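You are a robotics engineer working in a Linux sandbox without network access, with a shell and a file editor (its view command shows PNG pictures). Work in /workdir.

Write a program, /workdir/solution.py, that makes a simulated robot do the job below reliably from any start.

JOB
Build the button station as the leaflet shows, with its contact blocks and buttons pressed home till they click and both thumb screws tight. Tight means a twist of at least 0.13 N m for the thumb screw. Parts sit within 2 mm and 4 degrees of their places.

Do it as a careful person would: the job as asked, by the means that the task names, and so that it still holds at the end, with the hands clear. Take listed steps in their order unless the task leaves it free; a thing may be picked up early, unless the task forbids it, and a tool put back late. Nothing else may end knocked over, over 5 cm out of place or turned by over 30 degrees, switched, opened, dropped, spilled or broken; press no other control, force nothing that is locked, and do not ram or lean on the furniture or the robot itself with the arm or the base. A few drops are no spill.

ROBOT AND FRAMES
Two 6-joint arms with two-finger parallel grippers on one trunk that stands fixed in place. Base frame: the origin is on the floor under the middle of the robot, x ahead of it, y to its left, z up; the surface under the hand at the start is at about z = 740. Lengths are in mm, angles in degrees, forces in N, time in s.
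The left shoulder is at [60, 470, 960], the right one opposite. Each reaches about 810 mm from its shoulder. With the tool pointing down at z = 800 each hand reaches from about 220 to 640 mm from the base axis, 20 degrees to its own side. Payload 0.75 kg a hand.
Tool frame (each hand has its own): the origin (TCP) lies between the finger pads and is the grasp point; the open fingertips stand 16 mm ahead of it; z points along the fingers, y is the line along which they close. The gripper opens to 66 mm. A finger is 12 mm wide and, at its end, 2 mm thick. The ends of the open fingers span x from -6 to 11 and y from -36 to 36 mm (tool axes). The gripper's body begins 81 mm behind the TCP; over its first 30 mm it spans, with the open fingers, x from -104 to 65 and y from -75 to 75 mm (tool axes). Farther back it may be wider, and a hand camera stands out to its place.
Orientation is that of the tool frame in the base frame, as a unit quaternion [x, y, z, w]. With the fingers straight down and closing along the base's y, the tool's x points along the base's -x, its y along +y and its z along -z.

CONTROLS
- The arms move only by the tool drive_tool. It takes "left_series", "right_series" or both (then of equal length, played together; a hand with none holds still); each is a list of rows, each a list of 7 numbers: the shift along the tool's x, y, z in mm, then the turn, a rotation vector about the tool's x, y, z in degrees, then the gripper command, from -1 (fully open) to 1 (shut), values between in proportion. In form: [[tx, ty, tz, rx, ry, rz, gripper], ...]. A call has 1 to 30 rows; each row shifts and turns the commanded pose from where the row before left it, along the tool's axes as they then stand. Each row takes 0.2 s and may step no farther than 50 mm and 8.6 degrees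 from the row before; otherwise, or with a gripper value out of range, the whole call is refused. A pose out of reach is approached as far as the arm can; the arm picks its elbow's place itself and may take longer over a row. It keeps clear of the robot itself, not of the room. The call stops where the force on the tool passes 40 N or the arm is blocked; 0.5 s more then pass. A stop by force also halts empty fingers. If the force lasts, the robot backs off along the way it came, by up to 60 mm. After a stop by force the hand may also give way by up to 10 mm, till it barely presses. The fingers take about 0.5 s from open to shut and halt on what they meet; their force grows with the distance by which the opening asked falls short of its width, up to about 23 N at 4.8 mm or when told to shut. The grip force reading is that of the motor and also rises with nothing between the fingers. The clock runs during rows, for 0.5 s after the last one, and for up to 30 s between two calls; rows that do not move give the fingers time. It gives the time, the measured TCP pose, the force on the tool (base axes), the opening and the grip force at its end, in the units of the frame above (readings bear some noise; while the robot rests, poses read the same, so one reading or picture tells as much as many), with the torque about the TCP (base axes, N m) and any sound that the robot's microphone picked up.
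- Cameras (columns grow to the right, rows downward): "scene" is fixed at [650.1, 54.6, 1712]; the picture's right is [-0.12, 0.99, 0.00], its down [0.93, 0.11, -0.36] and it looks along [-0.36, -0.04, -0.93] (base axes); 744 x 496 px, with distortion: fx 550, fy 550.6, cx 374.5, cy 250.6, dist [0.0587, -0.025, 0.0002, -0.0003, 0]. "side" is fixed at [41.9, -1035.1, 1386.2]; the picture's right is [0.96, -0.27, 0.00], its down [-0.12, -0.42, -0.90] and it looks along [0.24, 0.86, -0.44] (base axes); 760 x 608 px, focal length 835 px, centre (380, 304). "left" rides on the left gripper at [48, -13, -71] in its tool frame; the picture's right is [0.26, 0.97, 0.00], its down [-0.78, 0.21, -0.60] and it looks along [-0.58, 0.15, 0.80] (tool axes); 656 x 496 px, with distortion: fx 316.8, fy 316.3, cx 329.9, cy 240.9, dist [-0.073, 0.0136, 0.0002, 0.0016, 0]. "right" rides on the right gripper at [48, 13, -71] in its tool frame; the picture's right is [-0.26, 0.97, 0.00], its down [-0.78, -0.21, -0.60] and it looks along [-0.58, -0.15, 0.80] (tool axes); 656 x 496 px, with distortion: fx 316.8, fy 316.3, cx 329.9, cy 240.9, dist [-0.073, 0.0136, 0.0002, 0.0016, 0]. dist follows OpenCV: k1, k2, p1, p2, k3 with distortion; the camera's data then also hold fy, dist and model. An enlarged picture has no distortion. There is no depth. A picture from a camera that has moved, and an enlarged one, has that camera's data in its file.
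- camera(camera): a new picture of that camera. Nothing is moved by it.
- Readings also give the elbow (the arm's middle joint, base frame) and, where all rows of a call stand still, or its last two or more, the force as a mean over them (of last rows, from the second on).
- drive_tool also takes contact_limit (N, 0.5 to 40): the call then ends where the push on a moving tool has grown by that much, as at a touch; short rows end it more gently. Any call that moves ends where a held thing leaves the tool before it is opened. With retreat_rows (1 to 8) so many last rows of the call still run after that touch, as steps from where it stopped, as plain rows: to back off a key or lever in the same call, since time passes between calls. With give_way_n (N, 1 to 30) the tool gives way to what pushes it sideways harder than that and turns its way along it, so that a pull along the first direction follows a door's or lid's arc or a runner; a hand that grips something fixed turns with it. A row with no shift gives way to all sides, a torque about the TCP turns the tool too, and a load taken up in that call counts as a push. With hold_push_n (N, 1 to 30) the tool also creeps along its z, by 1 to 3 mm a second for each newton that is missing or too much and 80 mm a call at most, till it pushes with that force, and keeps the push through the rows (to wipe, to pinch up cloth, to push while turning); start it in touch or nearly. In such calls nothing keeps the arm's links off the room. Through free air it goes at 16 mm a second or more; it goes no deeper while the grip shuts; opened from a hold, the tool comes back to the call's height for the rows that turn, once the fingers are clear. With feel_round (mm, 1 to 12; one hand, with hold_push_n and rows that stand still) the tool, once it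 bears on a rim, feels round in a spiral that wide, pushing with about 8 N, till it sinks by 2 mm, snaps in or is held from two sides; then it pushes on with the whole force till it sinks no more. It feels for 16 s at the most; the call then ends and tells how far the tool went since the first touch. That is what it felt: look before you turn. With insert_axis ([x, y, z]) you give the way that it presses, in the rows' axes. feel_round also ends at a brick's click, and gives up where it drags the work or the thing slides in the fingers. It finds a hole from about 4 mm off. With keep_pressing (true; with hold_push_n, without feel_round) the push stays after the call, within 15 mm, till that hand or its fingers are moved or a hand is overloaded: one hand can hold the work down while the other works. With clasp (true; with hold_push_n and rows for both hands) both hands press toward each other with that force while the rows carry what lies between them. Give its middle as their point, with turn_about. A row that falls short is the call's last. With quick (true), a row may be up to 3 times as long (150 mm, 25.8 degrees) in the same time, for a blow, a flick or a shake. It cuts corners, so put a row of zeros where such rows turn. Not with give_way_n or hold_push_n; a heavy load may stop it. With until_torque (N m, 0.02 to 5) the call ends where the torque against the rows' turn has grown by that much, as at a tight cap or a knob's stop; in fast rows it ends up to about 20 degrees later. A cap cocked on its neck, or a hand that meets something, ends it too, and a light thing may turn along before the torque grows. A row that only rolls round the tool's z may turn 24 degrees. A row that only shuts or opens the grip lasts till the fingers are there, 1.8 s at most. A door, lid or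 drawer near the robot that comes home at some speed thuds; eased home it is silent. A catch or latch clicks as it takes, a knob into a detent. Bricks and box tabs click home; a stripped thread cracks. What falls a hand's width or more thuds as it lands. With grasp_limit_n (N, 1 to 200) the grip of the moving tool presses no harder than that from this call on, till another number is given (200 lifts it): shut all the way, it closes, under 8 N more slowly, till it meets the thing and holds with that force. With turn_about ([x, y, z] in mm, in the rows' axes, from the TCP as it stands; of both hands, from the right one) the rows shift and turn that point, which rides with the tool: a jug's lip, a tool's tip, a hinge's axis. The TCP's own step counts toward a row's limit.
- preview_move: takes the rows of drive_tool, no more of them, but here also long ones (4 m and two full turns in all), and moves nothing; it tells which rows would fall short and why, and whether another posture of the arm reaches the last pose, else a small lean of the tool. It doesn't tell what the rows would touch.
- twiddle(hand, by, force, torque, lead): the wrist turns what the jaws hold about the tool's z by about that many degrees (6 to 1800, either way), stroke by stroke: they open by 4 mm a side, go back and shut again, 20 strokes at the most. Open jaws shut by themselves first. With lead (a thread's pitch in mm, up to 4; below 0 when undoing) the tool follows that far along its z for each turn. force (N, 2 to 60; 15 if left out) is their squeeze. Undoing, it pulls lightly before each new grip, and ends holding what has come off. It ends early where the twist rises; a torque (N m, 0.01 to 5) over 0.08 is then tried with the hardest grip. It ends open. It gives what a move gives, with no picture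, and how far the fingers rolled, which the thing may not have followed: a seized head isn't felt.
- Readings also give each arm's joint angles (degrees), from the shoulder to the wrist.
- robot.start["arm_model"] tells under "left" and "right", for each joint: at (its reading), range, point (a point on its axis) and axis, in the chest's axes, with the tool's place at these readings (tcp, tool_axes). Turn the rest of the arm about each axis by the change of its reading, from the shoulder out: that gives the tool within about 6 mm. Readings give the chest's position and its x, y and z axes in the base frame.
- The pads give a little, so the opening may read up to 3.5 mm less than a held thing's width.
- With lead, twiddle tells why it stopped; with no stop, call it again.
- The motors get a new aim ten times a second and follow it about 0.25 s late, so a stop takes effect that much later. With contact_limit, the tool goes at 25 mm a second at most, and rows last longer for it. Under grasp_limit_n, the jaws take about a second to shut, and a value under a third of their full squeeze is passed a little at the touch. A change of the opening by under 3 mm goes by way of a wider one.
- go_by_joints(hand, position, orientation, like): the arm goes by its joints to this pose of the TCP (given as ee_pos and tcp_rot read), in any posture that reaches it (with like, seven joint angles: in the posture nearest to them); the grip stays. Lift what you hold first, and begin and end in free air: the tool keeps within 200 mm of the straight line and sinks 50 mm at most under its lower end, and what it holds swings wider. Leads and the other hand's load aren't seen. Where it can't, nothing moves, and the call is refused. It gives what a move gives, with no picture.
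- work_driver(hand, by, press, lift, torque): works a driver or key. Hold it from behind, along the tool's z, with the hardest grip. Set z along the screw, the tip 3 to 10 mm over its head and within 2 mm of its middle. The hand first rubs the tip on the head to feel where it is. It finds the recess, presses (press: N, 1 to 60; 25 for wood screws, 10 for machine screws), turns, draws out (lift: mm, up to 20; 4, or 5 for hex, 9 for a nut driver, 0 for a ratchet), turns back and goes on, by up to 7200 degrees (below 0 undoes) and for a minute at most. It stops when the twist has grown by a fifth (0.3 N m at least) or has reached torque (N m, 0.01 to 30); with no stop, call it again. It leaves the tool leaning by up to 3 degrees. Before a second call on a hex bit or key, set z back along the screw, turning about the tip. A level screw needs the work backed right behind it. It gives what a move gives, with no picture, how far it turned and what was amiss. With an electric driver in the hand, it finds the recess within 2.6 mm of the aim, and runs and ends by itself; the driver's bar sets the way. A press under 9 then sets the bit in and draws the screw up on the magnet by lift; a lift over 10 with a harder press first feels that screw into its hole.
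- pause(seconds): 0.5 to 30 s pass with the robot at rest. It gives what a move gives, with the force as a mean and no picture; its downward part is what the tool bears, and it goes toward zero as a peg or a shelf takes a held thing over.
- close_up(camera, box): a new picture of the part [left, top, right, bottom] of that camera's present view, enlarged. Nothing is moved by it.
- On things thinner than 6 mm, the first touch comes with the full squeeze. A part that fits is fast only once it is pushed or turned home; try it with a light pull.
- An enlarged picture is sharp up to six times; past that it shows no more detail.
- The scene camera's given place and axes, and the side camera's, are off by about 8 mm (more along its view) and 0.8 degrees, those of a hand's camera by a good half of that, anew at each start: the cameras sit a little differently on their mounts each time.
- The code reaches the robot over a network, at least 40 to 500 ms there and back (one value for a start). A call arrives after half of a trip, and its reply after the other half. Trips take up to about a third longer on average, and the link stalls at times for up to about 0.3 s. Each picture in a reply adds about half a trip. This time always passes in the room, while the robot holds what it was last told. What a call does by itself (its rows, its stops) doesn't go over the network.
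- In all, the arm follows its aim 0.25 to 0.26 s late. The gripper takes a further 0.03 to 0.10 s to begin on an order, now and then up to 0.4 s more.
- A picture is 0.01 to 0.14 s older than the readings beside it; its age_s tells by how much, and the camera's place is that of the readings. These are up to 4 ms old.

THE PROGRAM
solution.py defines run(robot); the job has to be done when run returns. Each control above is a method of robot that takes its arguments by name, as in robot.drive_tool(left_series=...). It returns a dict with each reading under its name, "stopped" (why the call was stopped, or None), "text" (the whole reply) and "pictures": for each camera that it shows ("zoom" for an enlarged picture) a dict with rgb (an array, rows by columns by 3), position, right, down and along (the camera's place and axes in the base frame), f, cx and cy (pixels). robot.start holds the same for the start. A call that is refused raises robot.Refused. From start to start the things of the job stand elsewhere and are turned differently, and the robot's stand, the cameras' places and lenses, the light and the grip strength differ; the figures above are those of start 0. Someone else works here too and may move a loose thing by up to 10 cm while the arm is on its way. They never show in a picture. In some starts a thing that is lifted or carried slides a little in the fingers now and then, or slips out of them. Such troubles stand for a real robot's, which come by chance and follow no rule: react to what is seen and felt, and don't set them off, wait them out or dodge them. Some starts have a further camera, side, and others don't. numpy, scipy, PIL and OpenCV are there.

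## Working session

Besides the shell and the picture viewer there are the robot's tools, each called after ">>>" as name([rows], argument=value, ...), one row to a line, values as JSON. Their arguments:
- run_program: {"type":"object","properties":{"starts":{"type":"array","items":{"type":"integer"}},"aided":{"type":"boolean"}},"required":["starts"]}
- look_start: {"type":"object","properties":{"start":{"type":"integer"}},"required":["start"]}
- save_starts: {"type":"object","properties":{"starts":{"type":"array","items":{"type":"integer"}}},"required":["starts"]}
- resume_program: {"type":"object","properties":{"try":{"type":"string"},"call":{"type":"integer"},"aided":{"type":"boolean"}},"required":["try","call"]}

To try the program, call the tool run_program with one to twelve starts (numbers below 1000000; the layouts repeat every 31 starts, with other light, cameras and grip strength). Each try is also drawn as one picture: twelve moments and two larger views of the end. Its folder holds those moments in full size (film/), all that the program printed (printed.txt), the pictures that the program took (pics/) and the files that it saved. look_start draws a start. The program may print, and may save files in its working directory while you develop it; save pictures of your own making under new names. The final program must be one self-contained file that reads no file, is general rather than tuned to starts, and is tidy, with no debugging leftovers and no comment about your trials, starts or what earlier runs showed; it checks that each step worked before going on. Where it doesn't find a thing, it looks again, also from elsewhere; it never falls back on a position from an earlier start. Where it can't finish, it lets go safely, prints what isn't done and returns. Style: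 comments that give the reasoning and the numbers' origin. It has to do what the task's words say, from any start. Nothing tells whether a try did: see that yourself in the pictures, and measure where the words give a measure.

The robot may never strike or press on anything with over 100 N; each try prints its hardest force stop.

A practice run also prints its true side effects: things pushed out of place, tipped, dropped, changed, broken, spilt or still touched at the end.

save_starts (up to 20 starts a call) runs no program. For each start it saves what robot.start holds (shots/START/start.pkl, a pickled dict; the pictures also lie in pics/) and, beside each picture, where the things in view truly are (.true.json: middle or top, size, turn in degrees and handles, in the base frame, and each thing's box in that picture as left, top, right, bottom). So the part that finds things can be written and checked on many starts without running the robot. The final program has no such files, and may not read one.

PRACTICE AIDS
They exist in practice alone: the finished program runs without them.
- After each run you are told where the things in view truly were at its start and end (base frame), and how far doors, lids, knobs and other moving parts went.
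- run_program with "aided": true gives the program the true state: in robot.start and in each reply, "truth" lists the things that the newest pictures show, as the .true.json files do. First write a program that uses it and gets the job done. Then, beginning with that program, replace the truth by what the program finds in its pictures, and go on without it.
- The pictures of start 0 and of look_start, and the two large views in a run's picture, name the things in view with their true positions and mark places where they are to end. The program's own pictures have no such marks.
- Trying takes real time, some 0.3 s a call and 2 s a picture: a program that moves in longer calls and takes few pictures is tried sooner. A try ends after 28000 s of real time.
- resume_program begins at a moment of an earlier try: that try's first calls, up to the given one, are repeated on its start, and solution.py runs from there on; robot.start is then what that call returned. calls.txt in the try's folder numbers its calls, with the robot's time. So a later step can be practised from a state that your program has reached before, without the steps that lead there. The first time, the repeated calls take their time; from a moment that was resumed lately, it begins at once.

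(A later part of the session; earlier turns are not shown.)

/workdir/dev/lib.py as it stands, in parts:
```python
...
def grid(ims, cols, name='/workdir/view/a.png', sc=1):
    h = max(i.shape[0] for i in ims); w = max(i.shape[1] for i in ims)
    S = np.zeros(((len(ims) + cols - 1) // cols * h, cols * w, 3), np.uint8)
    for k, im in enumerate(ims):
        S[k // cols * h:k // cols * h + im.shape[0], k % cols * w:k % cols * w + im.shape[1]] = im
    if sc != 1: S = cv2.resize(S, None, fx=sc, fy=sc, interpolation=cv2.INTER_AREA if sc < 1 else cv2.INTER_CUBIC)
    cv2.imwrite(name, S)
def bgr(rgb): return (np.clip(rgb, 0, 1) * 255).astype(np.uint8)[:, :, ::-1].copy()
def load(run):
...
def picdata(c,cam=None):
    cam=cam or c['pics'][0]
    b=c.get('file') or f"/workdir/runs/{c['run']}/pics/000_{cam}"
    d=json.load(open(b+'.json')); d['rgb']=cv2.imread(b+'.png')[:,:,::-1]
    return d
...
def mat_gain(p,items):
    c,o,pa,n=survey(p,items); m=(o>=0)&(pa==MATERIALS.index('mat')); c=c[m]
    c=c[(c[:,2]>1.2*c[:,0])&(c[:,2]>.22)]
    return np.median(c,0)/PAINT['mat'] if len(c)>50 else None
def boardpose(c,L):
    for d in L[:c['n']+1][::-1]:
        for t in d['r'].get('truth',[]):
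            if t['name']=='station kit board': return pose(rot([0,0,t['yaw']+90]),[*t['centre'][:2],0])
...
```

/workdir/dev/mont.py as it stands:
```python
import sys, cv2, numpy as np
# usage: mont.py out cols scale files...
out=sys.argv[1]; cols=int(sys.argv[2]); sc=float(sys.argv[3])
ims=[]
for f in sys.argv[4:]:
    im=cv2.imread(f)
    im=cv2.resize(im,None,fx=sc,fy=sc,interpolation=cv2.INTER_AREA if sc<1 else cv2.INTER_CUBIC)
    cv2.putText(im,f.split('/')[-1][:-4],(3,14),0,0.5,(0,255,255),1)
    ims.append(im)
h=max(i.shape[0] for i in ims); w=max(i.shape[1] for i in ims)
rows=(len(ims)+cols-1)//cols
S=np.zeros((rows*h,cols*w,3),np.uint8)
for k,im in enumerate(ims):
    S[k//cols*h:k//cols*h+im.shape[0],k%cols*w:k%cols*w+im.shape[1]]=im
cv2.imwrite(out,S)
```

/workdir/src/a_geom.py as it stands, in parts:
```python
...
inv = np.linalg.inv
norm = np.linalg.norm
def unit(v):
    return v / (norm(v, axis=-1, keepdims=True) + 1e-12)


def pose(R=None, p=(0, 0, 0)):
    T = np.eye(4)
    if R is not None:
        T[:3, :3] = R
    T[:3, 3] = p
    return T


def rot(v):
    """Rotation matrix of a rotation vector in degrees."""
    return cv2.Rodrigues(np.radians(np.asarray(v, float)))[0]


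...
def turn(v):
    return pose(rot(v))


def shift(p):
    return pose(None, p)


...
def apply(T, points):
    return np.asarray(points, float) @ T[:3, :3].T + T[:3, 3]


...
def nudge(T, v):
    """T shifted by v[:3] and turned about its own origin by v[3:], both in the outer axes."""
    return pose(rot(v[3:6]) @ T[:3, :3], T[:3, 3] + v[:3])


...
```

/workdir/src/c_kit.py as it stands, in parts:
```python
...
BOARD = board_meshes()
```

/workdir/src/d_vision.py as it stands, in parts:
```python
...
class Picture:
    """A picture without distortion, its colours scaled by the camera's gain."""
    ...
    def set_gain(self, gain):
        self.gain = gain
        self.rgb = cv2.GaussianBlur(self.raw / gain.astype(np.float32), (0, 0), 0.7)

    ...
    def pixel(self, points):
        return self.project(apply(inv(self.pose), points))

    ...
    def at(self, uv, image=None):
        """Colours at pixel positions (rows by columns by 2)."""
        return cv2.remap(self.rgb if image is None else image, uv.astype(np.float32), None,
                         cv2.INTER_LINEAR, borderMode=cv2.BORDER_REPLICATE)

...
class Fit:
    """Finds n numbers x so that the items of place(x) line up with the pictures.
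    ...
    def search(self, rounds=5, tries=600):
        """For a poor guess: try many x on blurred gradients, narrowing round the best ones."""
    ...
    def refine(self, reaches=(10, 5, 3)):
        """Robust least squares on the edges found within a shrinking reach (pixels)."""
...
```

>>> run_program(starts=[32,35,36,37,40,42,43,44,46,47,51,54], aided=true)

```text
start 32: the program ran to its end; ended at 6 s after 11 calls; force stops 0; side effects: none; picture: runs/009_start32/film.png
truly, at the start (base frame, mm): station cover middle [585.0, 8.0, 767.0], turned -112.0 degrees; white contact block middle [405.0, 276.0, 764.0], turned 12.0 degrees; green contact block middle [517.0, 239.0, 764.0], turned -159.0 degrees; blue contact block middle [382.0, 165.0, 764.0], turned 177.0 degrees; red contact block middle [389.0, -28.0, 764.0], turned -169.0 degrees; white button middle [563.0, -249.0, 763.0], turned -164.0 degrees; green button middle [400.0, -155.0, 763.0], turned -151.0 degrees; blue button middle [303.0, -281.0, 754.0], turned -77.0 degrees; red button middle [490.0, -264.0, 767.0], turned 56.0 degrees; thumb screw middle [630.0, 171.0, 759.0], turned -38.0 degrees; thumb screw middle [612.0, -205.0, 759.0], turned -175.0 degrees; station base middle [445.0, 29.0, 760.0], turned -90.0 degrees; station kit board middle [505.0, 20.0, 767.0], turned -90.0 degrees
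truly, at the end (base frame, mm): station cover middle [585.0, 8.0, 767.0], turned -112.0 degrees; white contact block middle [405.0, 276.0, 764.0], turned 12.0 degrees; green contact block middle [517.0, 239.0, 764.0], turned -159.0 degrees; blue contact block middle [382.0, 165.0, 764.0], turned 177.0 degrees; red contact block middle [389.0, -28.0, 764.0], turned -169.0 degrees; white button middle [563.0, -249.0, 763.0], turned -164.0 degrees; green button middle [400.0, -155.0, 763.0], turned -151.0 degrees; blue button middle [303.0, -281.0, 754.0], turned -77.0 degrees; red button middle [490.0, -264.0, 767.0], turned 56.0 degrees; thumb screw middle [630.0, 171.0, 759.0], turned -38.0 degrees; thumb screw middle [612.0, -205.0, 759.0], turned -175.0 degrees

start 35: the program ran to its end; ended at 5 s after 11 calls; force stops 0; side effects: none; picture: runs/009_start35/film.png
truly, at the start (base frame, mm): station cover middle [530.0, -80.0, 767.0], turned -90.0 degrees; white contact block middle [297.0, 178.0, 760.0], turned 75.0 degrees; green contact block middle [319.0, 303.0, 755.0], turned -7.0 degrees; blue contact block middle [589.0, -48.0, 764.0], turned -139.0 degrees; red contact block middle [547.0, 130.0, 764.0], turned -179.0 degrees; white button middle [289.0, -115.0, 754.0], turned -47.0 degrees; green button middle [378.0, -394.0, 763.0], turned 80.0 degrees; blue button middle [318.0, -302.0, 763.0], turned -83.0 degrees; red button middle [392.0, -478.0, 758.0], turned -18.0 degrees; thumb screw middle [444.0, 313.0, 747.0], turned 78.0 degrees; thumb screw middle [568.0, -367.0, 756.0], turned -88.0 degrees; station base middle [395.0, -71.0, 760.0], turned -90.0 degrees; station kit board middle [455.0, -80.0, 767.0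], turned -90.0 degrees; button station leaflet middle [766.0, -12.0, 873.0], turned -94.0 degrees
truly, at the end (base frame, mm): station cover middle [530.0, -80.0, 767.0], turned -90.0 degrees; white contact block middle [297.0, 178.0, 760.0], turned 75.0 degrees; green contact block middle [319.0, 303.0, 755.0], turned -7.0 degrees; blue contact block middle [589.0, -48.0, 764.0], turned -139.0 degrees; red contact block middle [547.0, 130.0, 764.0], turned -179.0 degrees; white button middle [289.0, -115.0, 754.0], turned -47.0 degrees; green button middle [378.0, -394.0, 763.0], turned 80.0 degrees; blue button middle [318.0, -302.0, 763.0], turned -83.0 degrees; red button middle [392.0, -478.0, 758.0], turned -18.0 degrees; thumb screw middle [444.0, 313.0, 747.0], turned 78.0 degrees; thumb screw middle [568.0, -367.0, 756.0], turned -88.0 degrees

start 36: the program ran to its end; ended at 6 s after 11 calls; force stops 0; side effects: none; picture: runs/009_start36/film.png
truly, at the start (base frame, mm): station cover middle [522.0, 38.0, 767.0], turned 100.0 degrees; white contact block middle [409.0, 290.0, 764.0], turned -164.0 degrees; green contact block middle [451.0, 378.0, 755.0], turned -17.0 degrees; blue contact block middle [316.0, 375.0, 749.0], turned -69.0 degrees; red contact block middle [293.0, 274.0, 749.0], turned -32.0 degrees; white button middle [531.0, -111.0, 763.0], turned -14.0 degrees; green button middle [299.0, -378.0, 754.0], turned -57.0 degrees; blue button middle [591.0, -227.0, 763.0], turned 0.0 degrees; red button middle [390.0, -178.0, 767.0], turned 146.0 degrees; thumb screw middle [556.0, 319.0, 759.0], turned 140.0 degrees; thumb screw middle [623.0, 82.0, 750.0], turned -161.0 degrees; station base middle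 [395.0, 29.0, 760.0], turned -90.0 degrees; station kit board middle [455.0, 20.0, 767.0], turned -90.0 degrees; button station leaflet middle [735.0, -6.0, 873.0], turned -91.0 degrees
truly, at the end (base frame, mm): station cover middle [522.0, 38.0, 767.0], turned 100.0 degrees; white contact block middle [409.0, 290.0, 764.0], turned -164.0 degrees; green contact block middle [451.0, 378.0, 755.0], turned -17.0 degrees; blue contact block middle [316.0, 375.0, 749.0], turned -69.0 degrees; red contact block middle [293.0, 274.0, 749.0], turned -32.0 degrees; white button middle [531.0, -111.0, 763.0], turned -14.0 degrees; green button middle [299.0, -378.0, 754.0], turned -57.0 degrees; blue button middle [591.0, -227.0, 763.0], turned 0.0 degrees; red button middle [390.0, -178.0, 767.0], turned 146.0 degrees; thumb screw middle [556.0, 319.0, 759.0], turned 140.0 degrees; thumb screw middle [623.0, 82.0, 750.0], turned -161.0 degrees

start 37: the program ran to its end; ended at 11 s after 11 calls; force stops 0; side effects: none; picture: runs/009_start37/film.png
truly, at the start (base frame, mm): station cover middle [530.0, 20.0, 767.0], turned -90.0 degrees; white contact block middle [278.0, 231.0, 749.0], turned 8.0 degrees; green contact block middle [306.0, 173.0, 762.0], turned 63.0 degrees; blue contact block middle [427.0, 395.0, 755.0], turned 22.0 degrees; red contact block middle [282.0, 50.0, 749.0], turned -77.0 degrees; white button middle [569.0, -267.0, 763.0], turned -54.0 degrees; green button middle [457.0, 24.0, 763.0], turned -159.0 degrees; blue button middle [353.0, -272.0, 763.0], turned 135.0 degrees; red button middle [377.0, -165.0, 767.0], turned 8.0 degrees; thumb screw middle [528.0, 286.0, 759.0], turned 158.0 degrees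; thumb screw middle [462.0, -18.0, 759.0], turned -12.0 degrees; station base middle [395.0, 29.0, 760.0], turned -90.0 degrees; station kit board middle [455.0, 20.0, 767.0], turned -90.0 degrees
truly, at the end (base frame, mm): station cover middle [530.0, 20.0, 767.0], turned -90.0 degrees; white contact block middle [278.0, 231.0, 749.0], turned 8.0 degrees; green contact block middle [306.0, 173.0, 762.0], turned 63.0 degrees; blue contact block middle [427.0, 395.0, 755.0], turned 22.0 degrees; red contact block middle [282.0, 50.0, 749.0], turned -77.0 degrees; white button middle [569.0, -267.0, 763.0], turned -54.0 degrees; green button middle [457.0, 24.0, 763.0], turned -159.0 degrees; blue button middle [353.0, -272.0, 763.0], turned 135.0 degrees; red button middle [377.0, -165.0, 767.0], turned 8.0 degrees; thumb screw middle [528.0, 286.0, 759.0], turned 158.0 degrees; thumb screw middle [462.0, -18.0, 759.0], turned -12.0 degrees

start 40: the program ran to its end; ended at 6 s after 11 calls; force stops 0; side effects: none; picture: runs/009_start40/film.png
truly, at the start (base frame, mm): station cover middle [549.0, -153.0, 767.0], turned 107.0 degrees; white contact block middle [404.0, 116.0, 764.0], turned 9.0 degrees; green contact block middle [355.0, 127.0, 764.0], turned 176.0 degrees; blue contact block middle [560.0, 164.0, 764.0], turned -123.0 degrees; red contact block middle [310.0, 229.0, 749.0], turned 166.0 degrees; white button middle [286.0, -16.0, 754.0], turned 74.0 degrees; green button middle [247.0, -317.0, 754.0], turned 155.0 degrees; blue button middle [457.0, -196.0, 763.0], turned -101.0 degrees; red button middle [334.0, -260.0, 767.0], turned 96.0 degrees; thumb screw middle [528.0, 14.0, 759.0], turned -124.0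 degrees; thumb screw middle [462.0, -527.0, 747.0], turned -124.0 degrees; station base middle [395.0, -121.0, 760.0], turned -90.0 degrees; station kit board middle [455.0, -130.0, 767.0], turned -90.0 degrees
truly, at the end (base frame, mm): station cover middle [549.0, -153.0, 767.0], turned 107.0 degrees; white contact block middle [404.0, 116.0, 764.0], turned 9.0 degrees; green contact block middle [355.0, 127.0, 764.0], turned 176.0 degrees; blue contact block middle [560.0, 164.0, 764.0], turned -123.0 degrees; red contact block middle [310.0, 229.0, 749.0], turned 166.0 degrees; white button middle [286.0, -16.0, 754.0], turned 74.0 degrees; green button middle [247.0, -317.0, 754.0], turned 155.0 degrees; blue button middle [457.0, -196.0, 763.0], turned -101.0 degrees; red button middle [334.0, -260.0, 767.0], turned 96.0 degrees; thumb screw middle [528.0, 14.0, 759.0], turned -124.0 degrees; thumb screw middle [462.0, -527.0, 747.0], turned -124.0 degrees

start 42: the program ran to its end; ended at 5 s after 11 calls; force stops 0; side effects: none; picture: runs/009_start42/film.png
truly, at the start (base frame, mm): station cover middle [530.0, -80.0, 767.0], turned -90.0 degrees; white contact block middle [388.0, 142.0, 764.0], turned 98.0 degrees; green contact block middle [553.0, 134.0, 764.0], turned -112.0 degrees; blue contact block middle [629.0, 76.0, 749.0], turned 43.0 degrees; red contact block middle [332.0, 193.0, 764.0], turned 135.0 degrees; white button middle [309.0, -423.0, 754.0], turned 11.0 degrees; green button middle [500.0, -389.0, 763.0], turned -24.0 degrees; blue button middle [589.0, -285.0, 763.0], turned 82.0 degrees; red button middle [437.0, -513.0, 756.0], turned -49.0 degrees; thumb screw middle [290.0, 74.0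, 769.0], turned -82.0 degrees; thumb screw middle [573.0, -340.0, 759.0], turned -1.0 degrees; station base middle [395.0, -71.0, 760.0], turned -90.0 degrees; station kit board middle [455.0, -80.0, 767.0], turned -90.0 degrees; button station leaflet middle [773.0, -53.0, 873.0], turned -90.0 degrees
truly, at the end (base frame, mm): station cover middle [530.0, -80.0, 767.0], turned -90.0 degrees; white contact block middle [388.0, 142.0, 764.0], turned 98.0 degrees; green contact block middle [553.0, 134.0, 764.0], turned -112.0 degrees; blue contact block middle [629.0, 76.0, 749.0], turned 43.0 degrees; red contact block middle [332.0, 193.0, 764.0], turned 135.0 degrees; white button middle [309.0, -423.0, 754.0], turned 11.0 degrees; green button middle [500.0, -389.0, 763.0], turned -24.0 degrees; blue button middle [589.0, -285.0, 763.0], turned 82.0 degrees; red button middle [437.0, -513.0, 756.0], turned -49.0 degrees; thumb screw middle [290.0, 74.0, 769.0], turned -82.0 degrees; thumb screw middle [573.0, -340.0, 759.0], turned -1.0 degrees

start 43: the program ran to its end; ended at 8 s after 11 calls; force stops 0; side effects: none; picture: runs/009_start43/film.png
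truly, at the start (base frame, mm): station cover middle [500.0, 18.0, 767.0], turned -100.0 degrees; white contact block middle [317.0, 37.0, 764.0], turned -109.0 degrees; green contact block middle [610.0, 74.0, 760.0], turned 87.0 degrees; blue contact block middle [504.0, 248.0, 764.0], turned -80.0 degrees; red contact block middle [417.0, 266.0, 764.0], turned -105.0 degrees; white button middle [384.0, -184.0, 763.0], turned 70.0 degrees; green button middle [251.0, -102.0, 754.0], turned 98.0 degrees; blue button middle [587.0, -242.0, 763.0], turned 19.0 degrees; red button middle [467.0, -400.0, 756.0], turned 10.0 degrees; thumb screw middle [653.0, -184.0, 750.0], turned -158.0 degrees; thumb screw middle [533.0, -233.0, 759.0], turned -166.0 degrees; station base middle [395.0, 29.0, 760.0], turned -90.0 degrees; station kit board middle [455.0, 20.0, 767.0], turned -90.0 degrees
truly, at the end (base frame, mm): station cover middle [500.0, 18.0, 767.0], turned -100.0 degrees; white contact block middle [317.0, 37.0, 764.0], turned -109.0 degrees; green contact block middle [610.0, 74.0, 760.0], turned 87.0 degrees; blue contact block middle [504.0, 248.0, 764.0], turned -80.0 degrees; red contact block middle [417.0, 266.0, 764.0], turned -105.0 degrees; white button middle [384.0, -184.0, 763.0], turned 70.0 degrees; green button middle [251.0, -102.0, 754.0], turned 98.0 degrees; blue button middle [587.0, -242.0, 763.0], turned 19.0 degrees; red button middle [467.0, -400.0, 756.0], turned 10.0 degrees; thumb screw middle [653.0, -184.0, 750.0], turned -158.0 degrees; thumb screw middle [533.0, -233.0, 759.0], turned -166.0 degrees

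start 44: the program ran to its end; ended at 9 s after 11 calls; force stops 0; side effects: none; picture: runs/009_start44/film.png
truly, at the start (base frame, mm): station cover middle [557.0, 58.0, 767.0], turned -74.0 degrees; white contact block middle [667.0, 72.0, 749.0], turned 40.0 degrees; green contact block middle [334.0, -2.0, 749.0], turned 161.0 degrees; blue contact block middle [422.0, 367.0, 764.0], turned -115.0 degrees; red contact block middle [385.0, 300.0, 764.0], turned 87.0 degrees; white button middle [580.0, -157.0, 763.0], turned -158.0 degrees; green button middle [375.0, 102.0, 763.0], turned 90.0 degrees; blue button middle [384.0, -129.0, 763.0], turned -167.0 degrees; red button middle [386.0, -227.0, 767.0], turned 170.0 degrees; thumb screw middle [631.0, 209.0, 759.0], turned -76.0 degrees; thumb screw middle [388.0, 59.0, 759.0], turned 153.0 degrees; station base middle [445.0, 79.0, 760.0], turned -90.0 degrees; station kit board middle [505.0, 70.0, 767.0], turned -90.0 degrees
truly, at the end (base frame, mm): station cover middle [557.0, 58.0, 767.0], turned -74.0 degrees; white contact block middle [667.0, 72.0, 749.0], turned 40.0 degrees; green contact block middle [334.0, -2.0, 749.0], turned 161.0 degrees; blue contact block middle [422.0, 367.0, 764.0], turned -115.0 degrees; red contact block middle [385.0, 300.0, 764.0], turned 87.0 degrees; white button middle [580.0, -157.0, 763.0], turned -158.0 degrees; green button middle [375.0, 102.0, 763.0], turned 90.0 degrees; blue button middle [384.0, -129.0, 763.0], turned -167.0 degrees; red button middle [386.0, -227.0, 767.0], turned 170.0 degrees; thumb screw middle [631.0, 209.0, 759.0], turned -76.0 degrees; thumb screw middle [388.0, 59.0, 759.0], turned 153.0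 degrees

start 46: the program ran to its end; ended at 6 s after 11 calls; force stops 0; side effects: none; picture: runs/009_start46/film.png
truly, at the start (base frame, mm): station cover middle [443.0, 69.0, 767.0], turned 88.0 degrees; white contact block middle [487.0, 313.0, 764.0], turned 29.0 degrees; green contact block middle [278.0, 244.0, 764.0], turned 98.0 degrees; blue contact block middle [456.0, 430.0, 755.0], turned -99.0 degrees; red contact block middle [280.0, 351.0, 764.0], turned -75.0 degrees; white button middle [436.0, -297.0, 754.0], turned -111.0 degrees; green button middle [368.0, -331.0, 754.0], turned -26.0 degrees; blue button middle [607.0, 4.0, 754.0], turned 130.0 degrees; red button middle [295.0, -304.0, 758.0], turned -176.0 degrees; thumb screw middle [347.0, 311.0, 759.0], turned 158.0 degrees; thumb screw middle [564.0, 108.0, 769.0], turned 64.0 degrees; station base middle [345.0, 79.0, 760.0], turned -90.0 degrees; station kit board middle [405.0, 70.0, 767.0], turned -90.0 degrees; button station leaflet middle [713.0, 73.0, 873.0], turned -83.0 degrees
truly, at the end (base frame, mm): station cover middle [443.0, 69.0, 767.0], turned 88.0 degrees; white contact block middle [487.0, 313.0, 764.0], turned 29.0 degrees; green contact block middle [278.0, 244.0, 764.0], turned 98.0 degrees; blue contact block middle [456.0, 430.0, 755.0], turned -99.0 degrees; red contact block middle [280.0, 351.0, 764.0], turned -75.0 degrees; white button middle [436.0, -297.0, 754.0], turned -111.0 degrees; green button middle [368.0, -331.0, 754.0], turned -26.0 degrees; blue button middle [607.0, 4.0, 754.0], turned 130.0 degrees; red button middle [295.0, -304.0, 758.0], turned -176.0 degrees; thumb screw middle [347.0, 311.0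, 759.0], turned 158.0 degrees; thumb screw middle [564.0, 108.0, 769.0], turned 64.0 degrees

start 47: the program ran to its end; ended at 8 s after 11 calls; force stops 0; side effects: none; picture: runs/009_start47/film.png
truly, at the start (base frame, mm): station cover middle [530.0, -30.0, 767.0], turned -90.0 degrees; white contact block middle [303.0, 333.0, 755.0], turned 19.0 degrees; green contact block middle [485.0, 123.0, 764.0], turned -79.0 degrees; blue contact block middle [498.0, 221.0, 764.0], turned 85.0 degrees; red contact block middle [484.0, 168.0, 764.0], turned -135.0 degrees; white button middle [303.0, -238.0, 754.0], turned 176.0 degrees; green button middle [656.0, -291.0, 754.0], turned 84.0 degrees; blue button middle [364.0, -428.0, 754.0], turned 144.0 degrees; red button middle [395.0, -257.0, 767.0], turned -4.0 degrees; thumb screw middle [458.0, 236.0, 759.0], turned -176.0 degrees; thumb screw middle [384.0, -322.0, 759.0], turned 53.0 degrees; station base middle [395.0, -21.0, 760.0], turned -90.0 degrees; station kit board middle [455.0, -30.0, 767.0], turned -90.0 degrees; button station leaflet middle [763.0, -22.0, 873.0], turned -96.0 degrees
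truly, at the end (base frame, mm): station cover middle [530.0, -30.0, 767.0], turned -90.0 degrees; white contact block middle [303.0, 333.0, 755.0], turned 19.0 degrees; green contact block middle [485.0, 123.0, 764.0], turned -79.0 degrees; blue contact block middle [498.0, 221.0, 764.0], turned 85.0 degrees; red contact block middle [484.0, 168.0, 764.0], turned -135.0 degrees; white button middle [303.0, -238.0, 754.0], turned 176.0 degrees; green button middle [656.0, -291.0, 754.0], turned 84.0 degrees; blue button middle [364.0, -428.0, 754.0], turned 144.0 degrees; red button middle [395.0, -257.0, 767.0], turned -4.0 degrees; thumb screw middle [458.0, 236.0, 759.0], turned -176.0 degrees; thumb screw middle [384.0, -322.0, 759.0], turned 53.0 degrees

start 51: the program ran to its end; ended at 9 s after 11 calls; force stops 0; side effects: none; picture: runs/009_start51/film.png
truly, at the start (base frame, mm): station cover middle [588.0, 40.0, 767.0], turned 109.0 degrees; white contact block middle [615.0, 361.0, 755.0], turned -18.0 degrees; green contact block middle [593.0, 252.0, 764.0], turned 62.0 degrees; blue contact block middle [333.0, 140.0, 749.0], turned 114.0 degrees; red contact block middle [422.0, 422.0, 755.0], turned -120.0 degrees; white button middle [463.0, -372.0, 754.0], turned -141.0 degrees; green button middle [313.0, -217.0, 754.0], turned -127.0 degrees; blue button middle [473.0, -225.0, 763.0], turned -23.0 degrees; red button middle [459.0, -290.0, 767.0], turned 121.0 degrees; thumb screw middle [526.0, 288.0, 759.0], turned -161.0 degrees; thumb screw middle [606.0, -274.0, 760.0], turned 17.0 degrees; station base middle [445.0, 29.0, 760.0], turned -90.0 degrees; station kit board middle [505.0, 20.0, 767.0],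 turned -90.0 degrees
truly, at the end (base frame, mm): station cover middle [588.0, 40.0, 767.0], turned 109.0 degrees; white contact block middle [615.0, 361.0, 755.0], turned -18.0 degrees; green contact block middle [593.0, 252.0, 764.0], turned 62.0 degrees; blue contact block middle [333.0, 140.0, 749.0], turned 114.0 degrees; red contact block middle [422.0, 422.0, 755.0], turned -120.0 degrees; white button middle [463.0, -372.0, 754.0], turned -141.0 degrees; green button middle [313.0, -217.0, 754.0], turned -127.0 degrees; blue button middle [473.0, -225.0, 763.0], turned -23.0 degrees; red button middle [459.0, -290.0, 767.0], turned 121.0 degrees; thumb screw middle [526.0, 288.0, 759.0], turned -161.0 degrees; thumb screw middle [606.0, -274.0, 760.0], turned 17.0 degrees

start 54: the program ran to its end; ended at 7 s after 11 calls; force stops 0; side effects: none; picture: runs/009_start54/film.png
truly, at the start (base frame, mm): station cover middle [546.0, 135.0, 767.0], turned 77.0 degrees; white contact block middle [430.0, 307.0, 764.0], turned 170.0 degrees; green contact block middle [300.0, 128.0, 760.0], turned -127.0 degrees; blue contact block middle [300.0, 304.0, 760.0], turned 126.0 degrees; red contact block middle [286.0, 224.0, 749.0], turned -10.0 degrees; white button middle [518.0, -126.0, 763.0], turned 66.0 degrees; green button middle [536.0, -180.0, 763.0], turned -65.0 degrees; blue button middle [295.0, -79.0, 754.0], turned -157.0 degrees; red button middle [326.0, -177.0, 767.0], turned -128.0 degrees; thumb screw middle [358.0, 334.0, 759.0], turned 110.0 degrees; thumb screw middle [403.0, -30.0, 759.0], turned -144.0 degrees; station base middle [395.0, 129.0, 760.0], turned -90.0 degrees; station kit board middle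 [455.0, 120.0, 767.0], turned -90.0 degrees; button station leaflet middle [761.0, 238.0, 873.0], turned -98.0 degrees
truly, at the end (base frame, mm): station cover middle [546.0, 135.0, 767.0], turned 77.0 degrees; white contact block middle [430.0, 307.0, 764.0], turned 170.0 degrees; green contact block middle [300.0, 128.0, 760.0], turned -127.0 degrees; blue contact block middle [300.0, 304.0, 760.0], turned 126.0 degrees; red contact block middle [286.0, 224.0, 749.0], turned -10.0 degrees; white button middle [518.0, -126.0, 763.0], turned 66.0 degrees; green button middle [536.0, -180.0, 763.0], turned -65.0 degrees; blue button middle [295.0, -79.0, 754.0], turned -157.0 degrees; red button middle [326.0, -177.0, 767.0], turned -128.0 degrees; thumb screw middle [358.0, 334.0, 759.0], turned 110.0 degrees; thumb screw middle [403.0, -30.0, 759.0], turned -144.0 degrees
```

```bash
cd /workdir; ls runs/009_start32/pics | head -30 | tr '\n' ' '; python dev/mont.py view/a.png 4 0.55 $(for s in 32 35 36 37 40 42 43 44 46 47 51 54; do ls runs/009_start$s/pics/*_scene.png | tail -1; done)
```

```text
000_left.json 000_left.png 000_right.json 000_right.png 000_scene.json 000_scene.png 000_side.json 000_side.png 003_scene.json 003_scene.png 004_zoom.json 004_zoom.png 005_zoom.json 005_zoom.png 006_zoom.json 006_zoom.png 007_zoom.json 007_zoom.png 008_zoom.json 008_zoom.png 009_zoom.json 009_zoom.png 010_zoom.json 010_zoom.png 011_zoom.json 011_zoom.png 
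```

View /workdir/view/a.png

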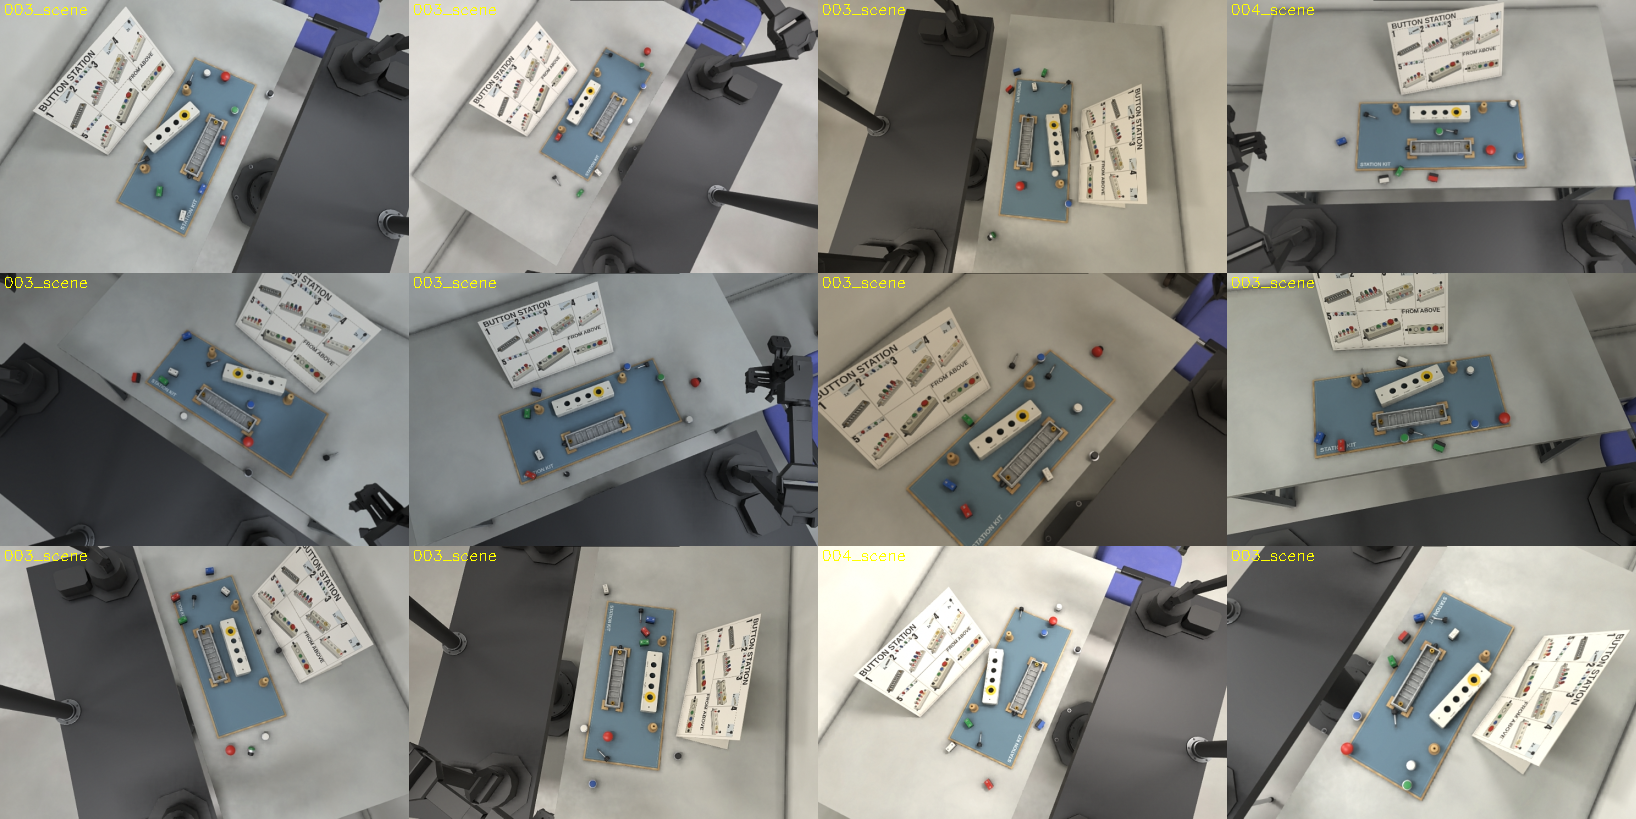

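```bash
cd /workdir; export OMP_NUM_THREADS=1; cat > dev/lf1.py <<'E'
exec(open('/workdir/dev/lib.py').read())
ims=[]
for s in (35,36,42,46,47,54):
    L=load(f'009_start{s}'); c=L[3]; W=boardpose(c,L); p=Picture(picdata(c)); g=mat_gain(p,[(BOARD,inv(p.told)@W)]); p.set_gain(g); sig=np.array([8,8,8,.8,.8,.8])
    f=Fit([p],lambda x:[[(BOARD,inv(nudge(p.told,x*sig))@W)]],6).search().refine(); p.pose=nudge(p.told,f.x*sig)
    t=[t for t in c['r']['truth']+L[0]['r']['truth'] if 'leaflet' in t['name']][0]
    F=pose(rot([0,0,t['yaw']+90]),[*t['centre'][:2],740])@shift([-96.5,0,1])@turn([0,27,0])
    u,v=np.meshgrid(np.arange(250,-250,-1.),np.arange(330,-30,-1.))
    im=bgr(p.at(p.pixel(apply(F,np.stack([0*u,u,v],-1)))))
    for k in range(-200,201,50): cv2.line(im,(250-k,352),(250-k,360),(0,0,255))
    for k in range(0,301,50): cv2.line(im,(0,330-k),(10,330-k),(0,0,255))
    cv2.rectangle(im,(40,33),(460,330),(0,255,0)); ims.append(im)
grid(ims,3)
E
python dev/lf1.py
```

```text
(no output)
```

View /workdir/view/a.png

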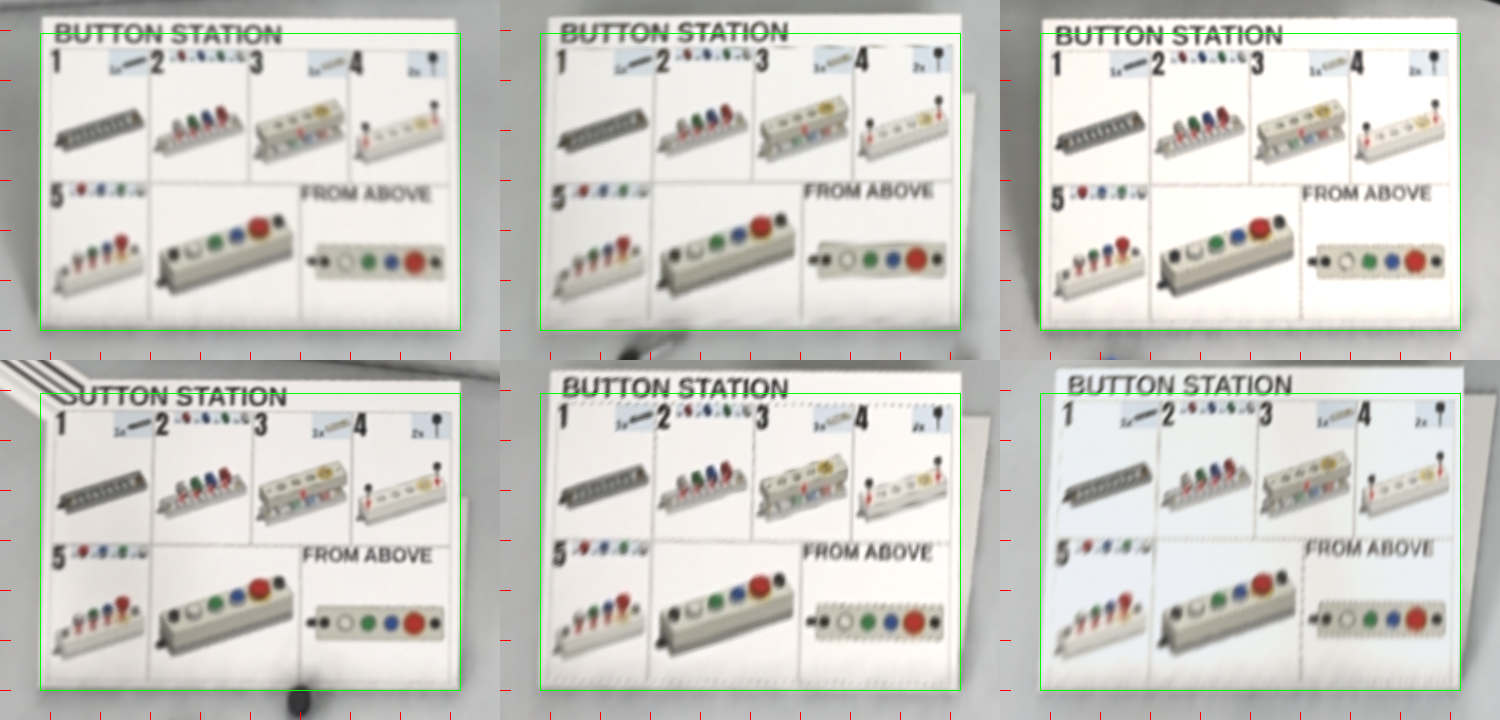

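```bash
cd /workdir; export OMP_NUM_THREADS=1; cat > dev/lf2.py <<'E'
exec(open('/workdir/dev/lib.py').read())
from scipy.optimize import least_squares
obs=[]; ims=[]; edge=[]
for s in (35,36,42,46,47,54):
    L=load(f'009_start{s}'); c=L[3]; W=boardpose(c,L); p=Picture(picdata(c)); g=mat_gain(p,[(BOARD,inv(p.told)@W)]); p.set_gain(g); sig=np.array([8,8,8,.8,.8,.8])
    f=Fit([p],lambda x:[[(BOARD,inv(nudge(p.told,x*sig))@W)]],6).search().refine(); p.pose=nudge(p.told,f.x*sig)
    t=[t for t in c['r']['truth']+L[0]['r']['truth'] if 'leaflet' in t['name']][0]
    F0=pose(rot([0,0,t['yaw']+90]),[*t['centre'][:2],740])@shift([-96.5,0,0]); F=F0@turn([0,30,0]); row=[]
    for u0,v0 in ((-165,68),(-10,100),(129,86),(29,208)):
        u,v=np.meshgrid(np.arange(-16,17.)+u0,np.arange(-16,17.)+v0); P=apply(F,np.stack([0*u,u,v],-1)); col=p.at(p.pixel(P))
        w=np.maximum(col[...,0]-col[...,1]-.15,0); P=(P*w[...,None]).sum((0,1))/w.sum(); row.append(apply(inv(F0),[P,p.pose[:3,3]]))
    obs.append(row)
    x,y=np.meshgrid(np.arange(-100,350,1.5),np.arange(700,-700,-4.))
    for z in (833,740):
        im=bgr(p.at(p.pixel(np.stack([x,y,0*x+z],-1)))); 
        for k in (100,150,200) if z>800 else (W[0,3]-215,): cv2.line(im,(int((k+100)/1.5),0),(int((k+100)/1.5),350),(0,255,0))
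        ims.append(im)
obs=np.array(obs)
for k in range(4):
    d=unit(obs[:,k,0]-obs[:,k,1]); A=np.eye(3)-d[:,:,None]*d[:,None]; P=np.linalg.solve(A.sum(0),np.einsum('nij,nj->i',A,obs[:,k,0])); print(P,np.degrees(np.arctan2(P[0],P[2])),norm(np.einsum('nij,nj->ni',A,obs[:,k,0]-P),axis=1))
grid(ims[::2]+ims[1::2],6,sc=.8)
E
python dev/lf2.py
```

```text
[  31.91 -164.65   60.11] 27.963589534665136 [0.51 1.72 0.88 1.48 1.46 0.68]
[48.64 -9.17 89.65] 28.482466641752843 [0.34 0.41 0.73 0.87 0.94 0.63]
[ 40.45 128.63  74.57] 28.481088186115965 [1.31 0.77 0.94 0.42 0.82 0.85]
[100.84  28.97 181.22] 29.09254291531168 [2.2  0.84 1.88 1.34 0.27 0.27]
```

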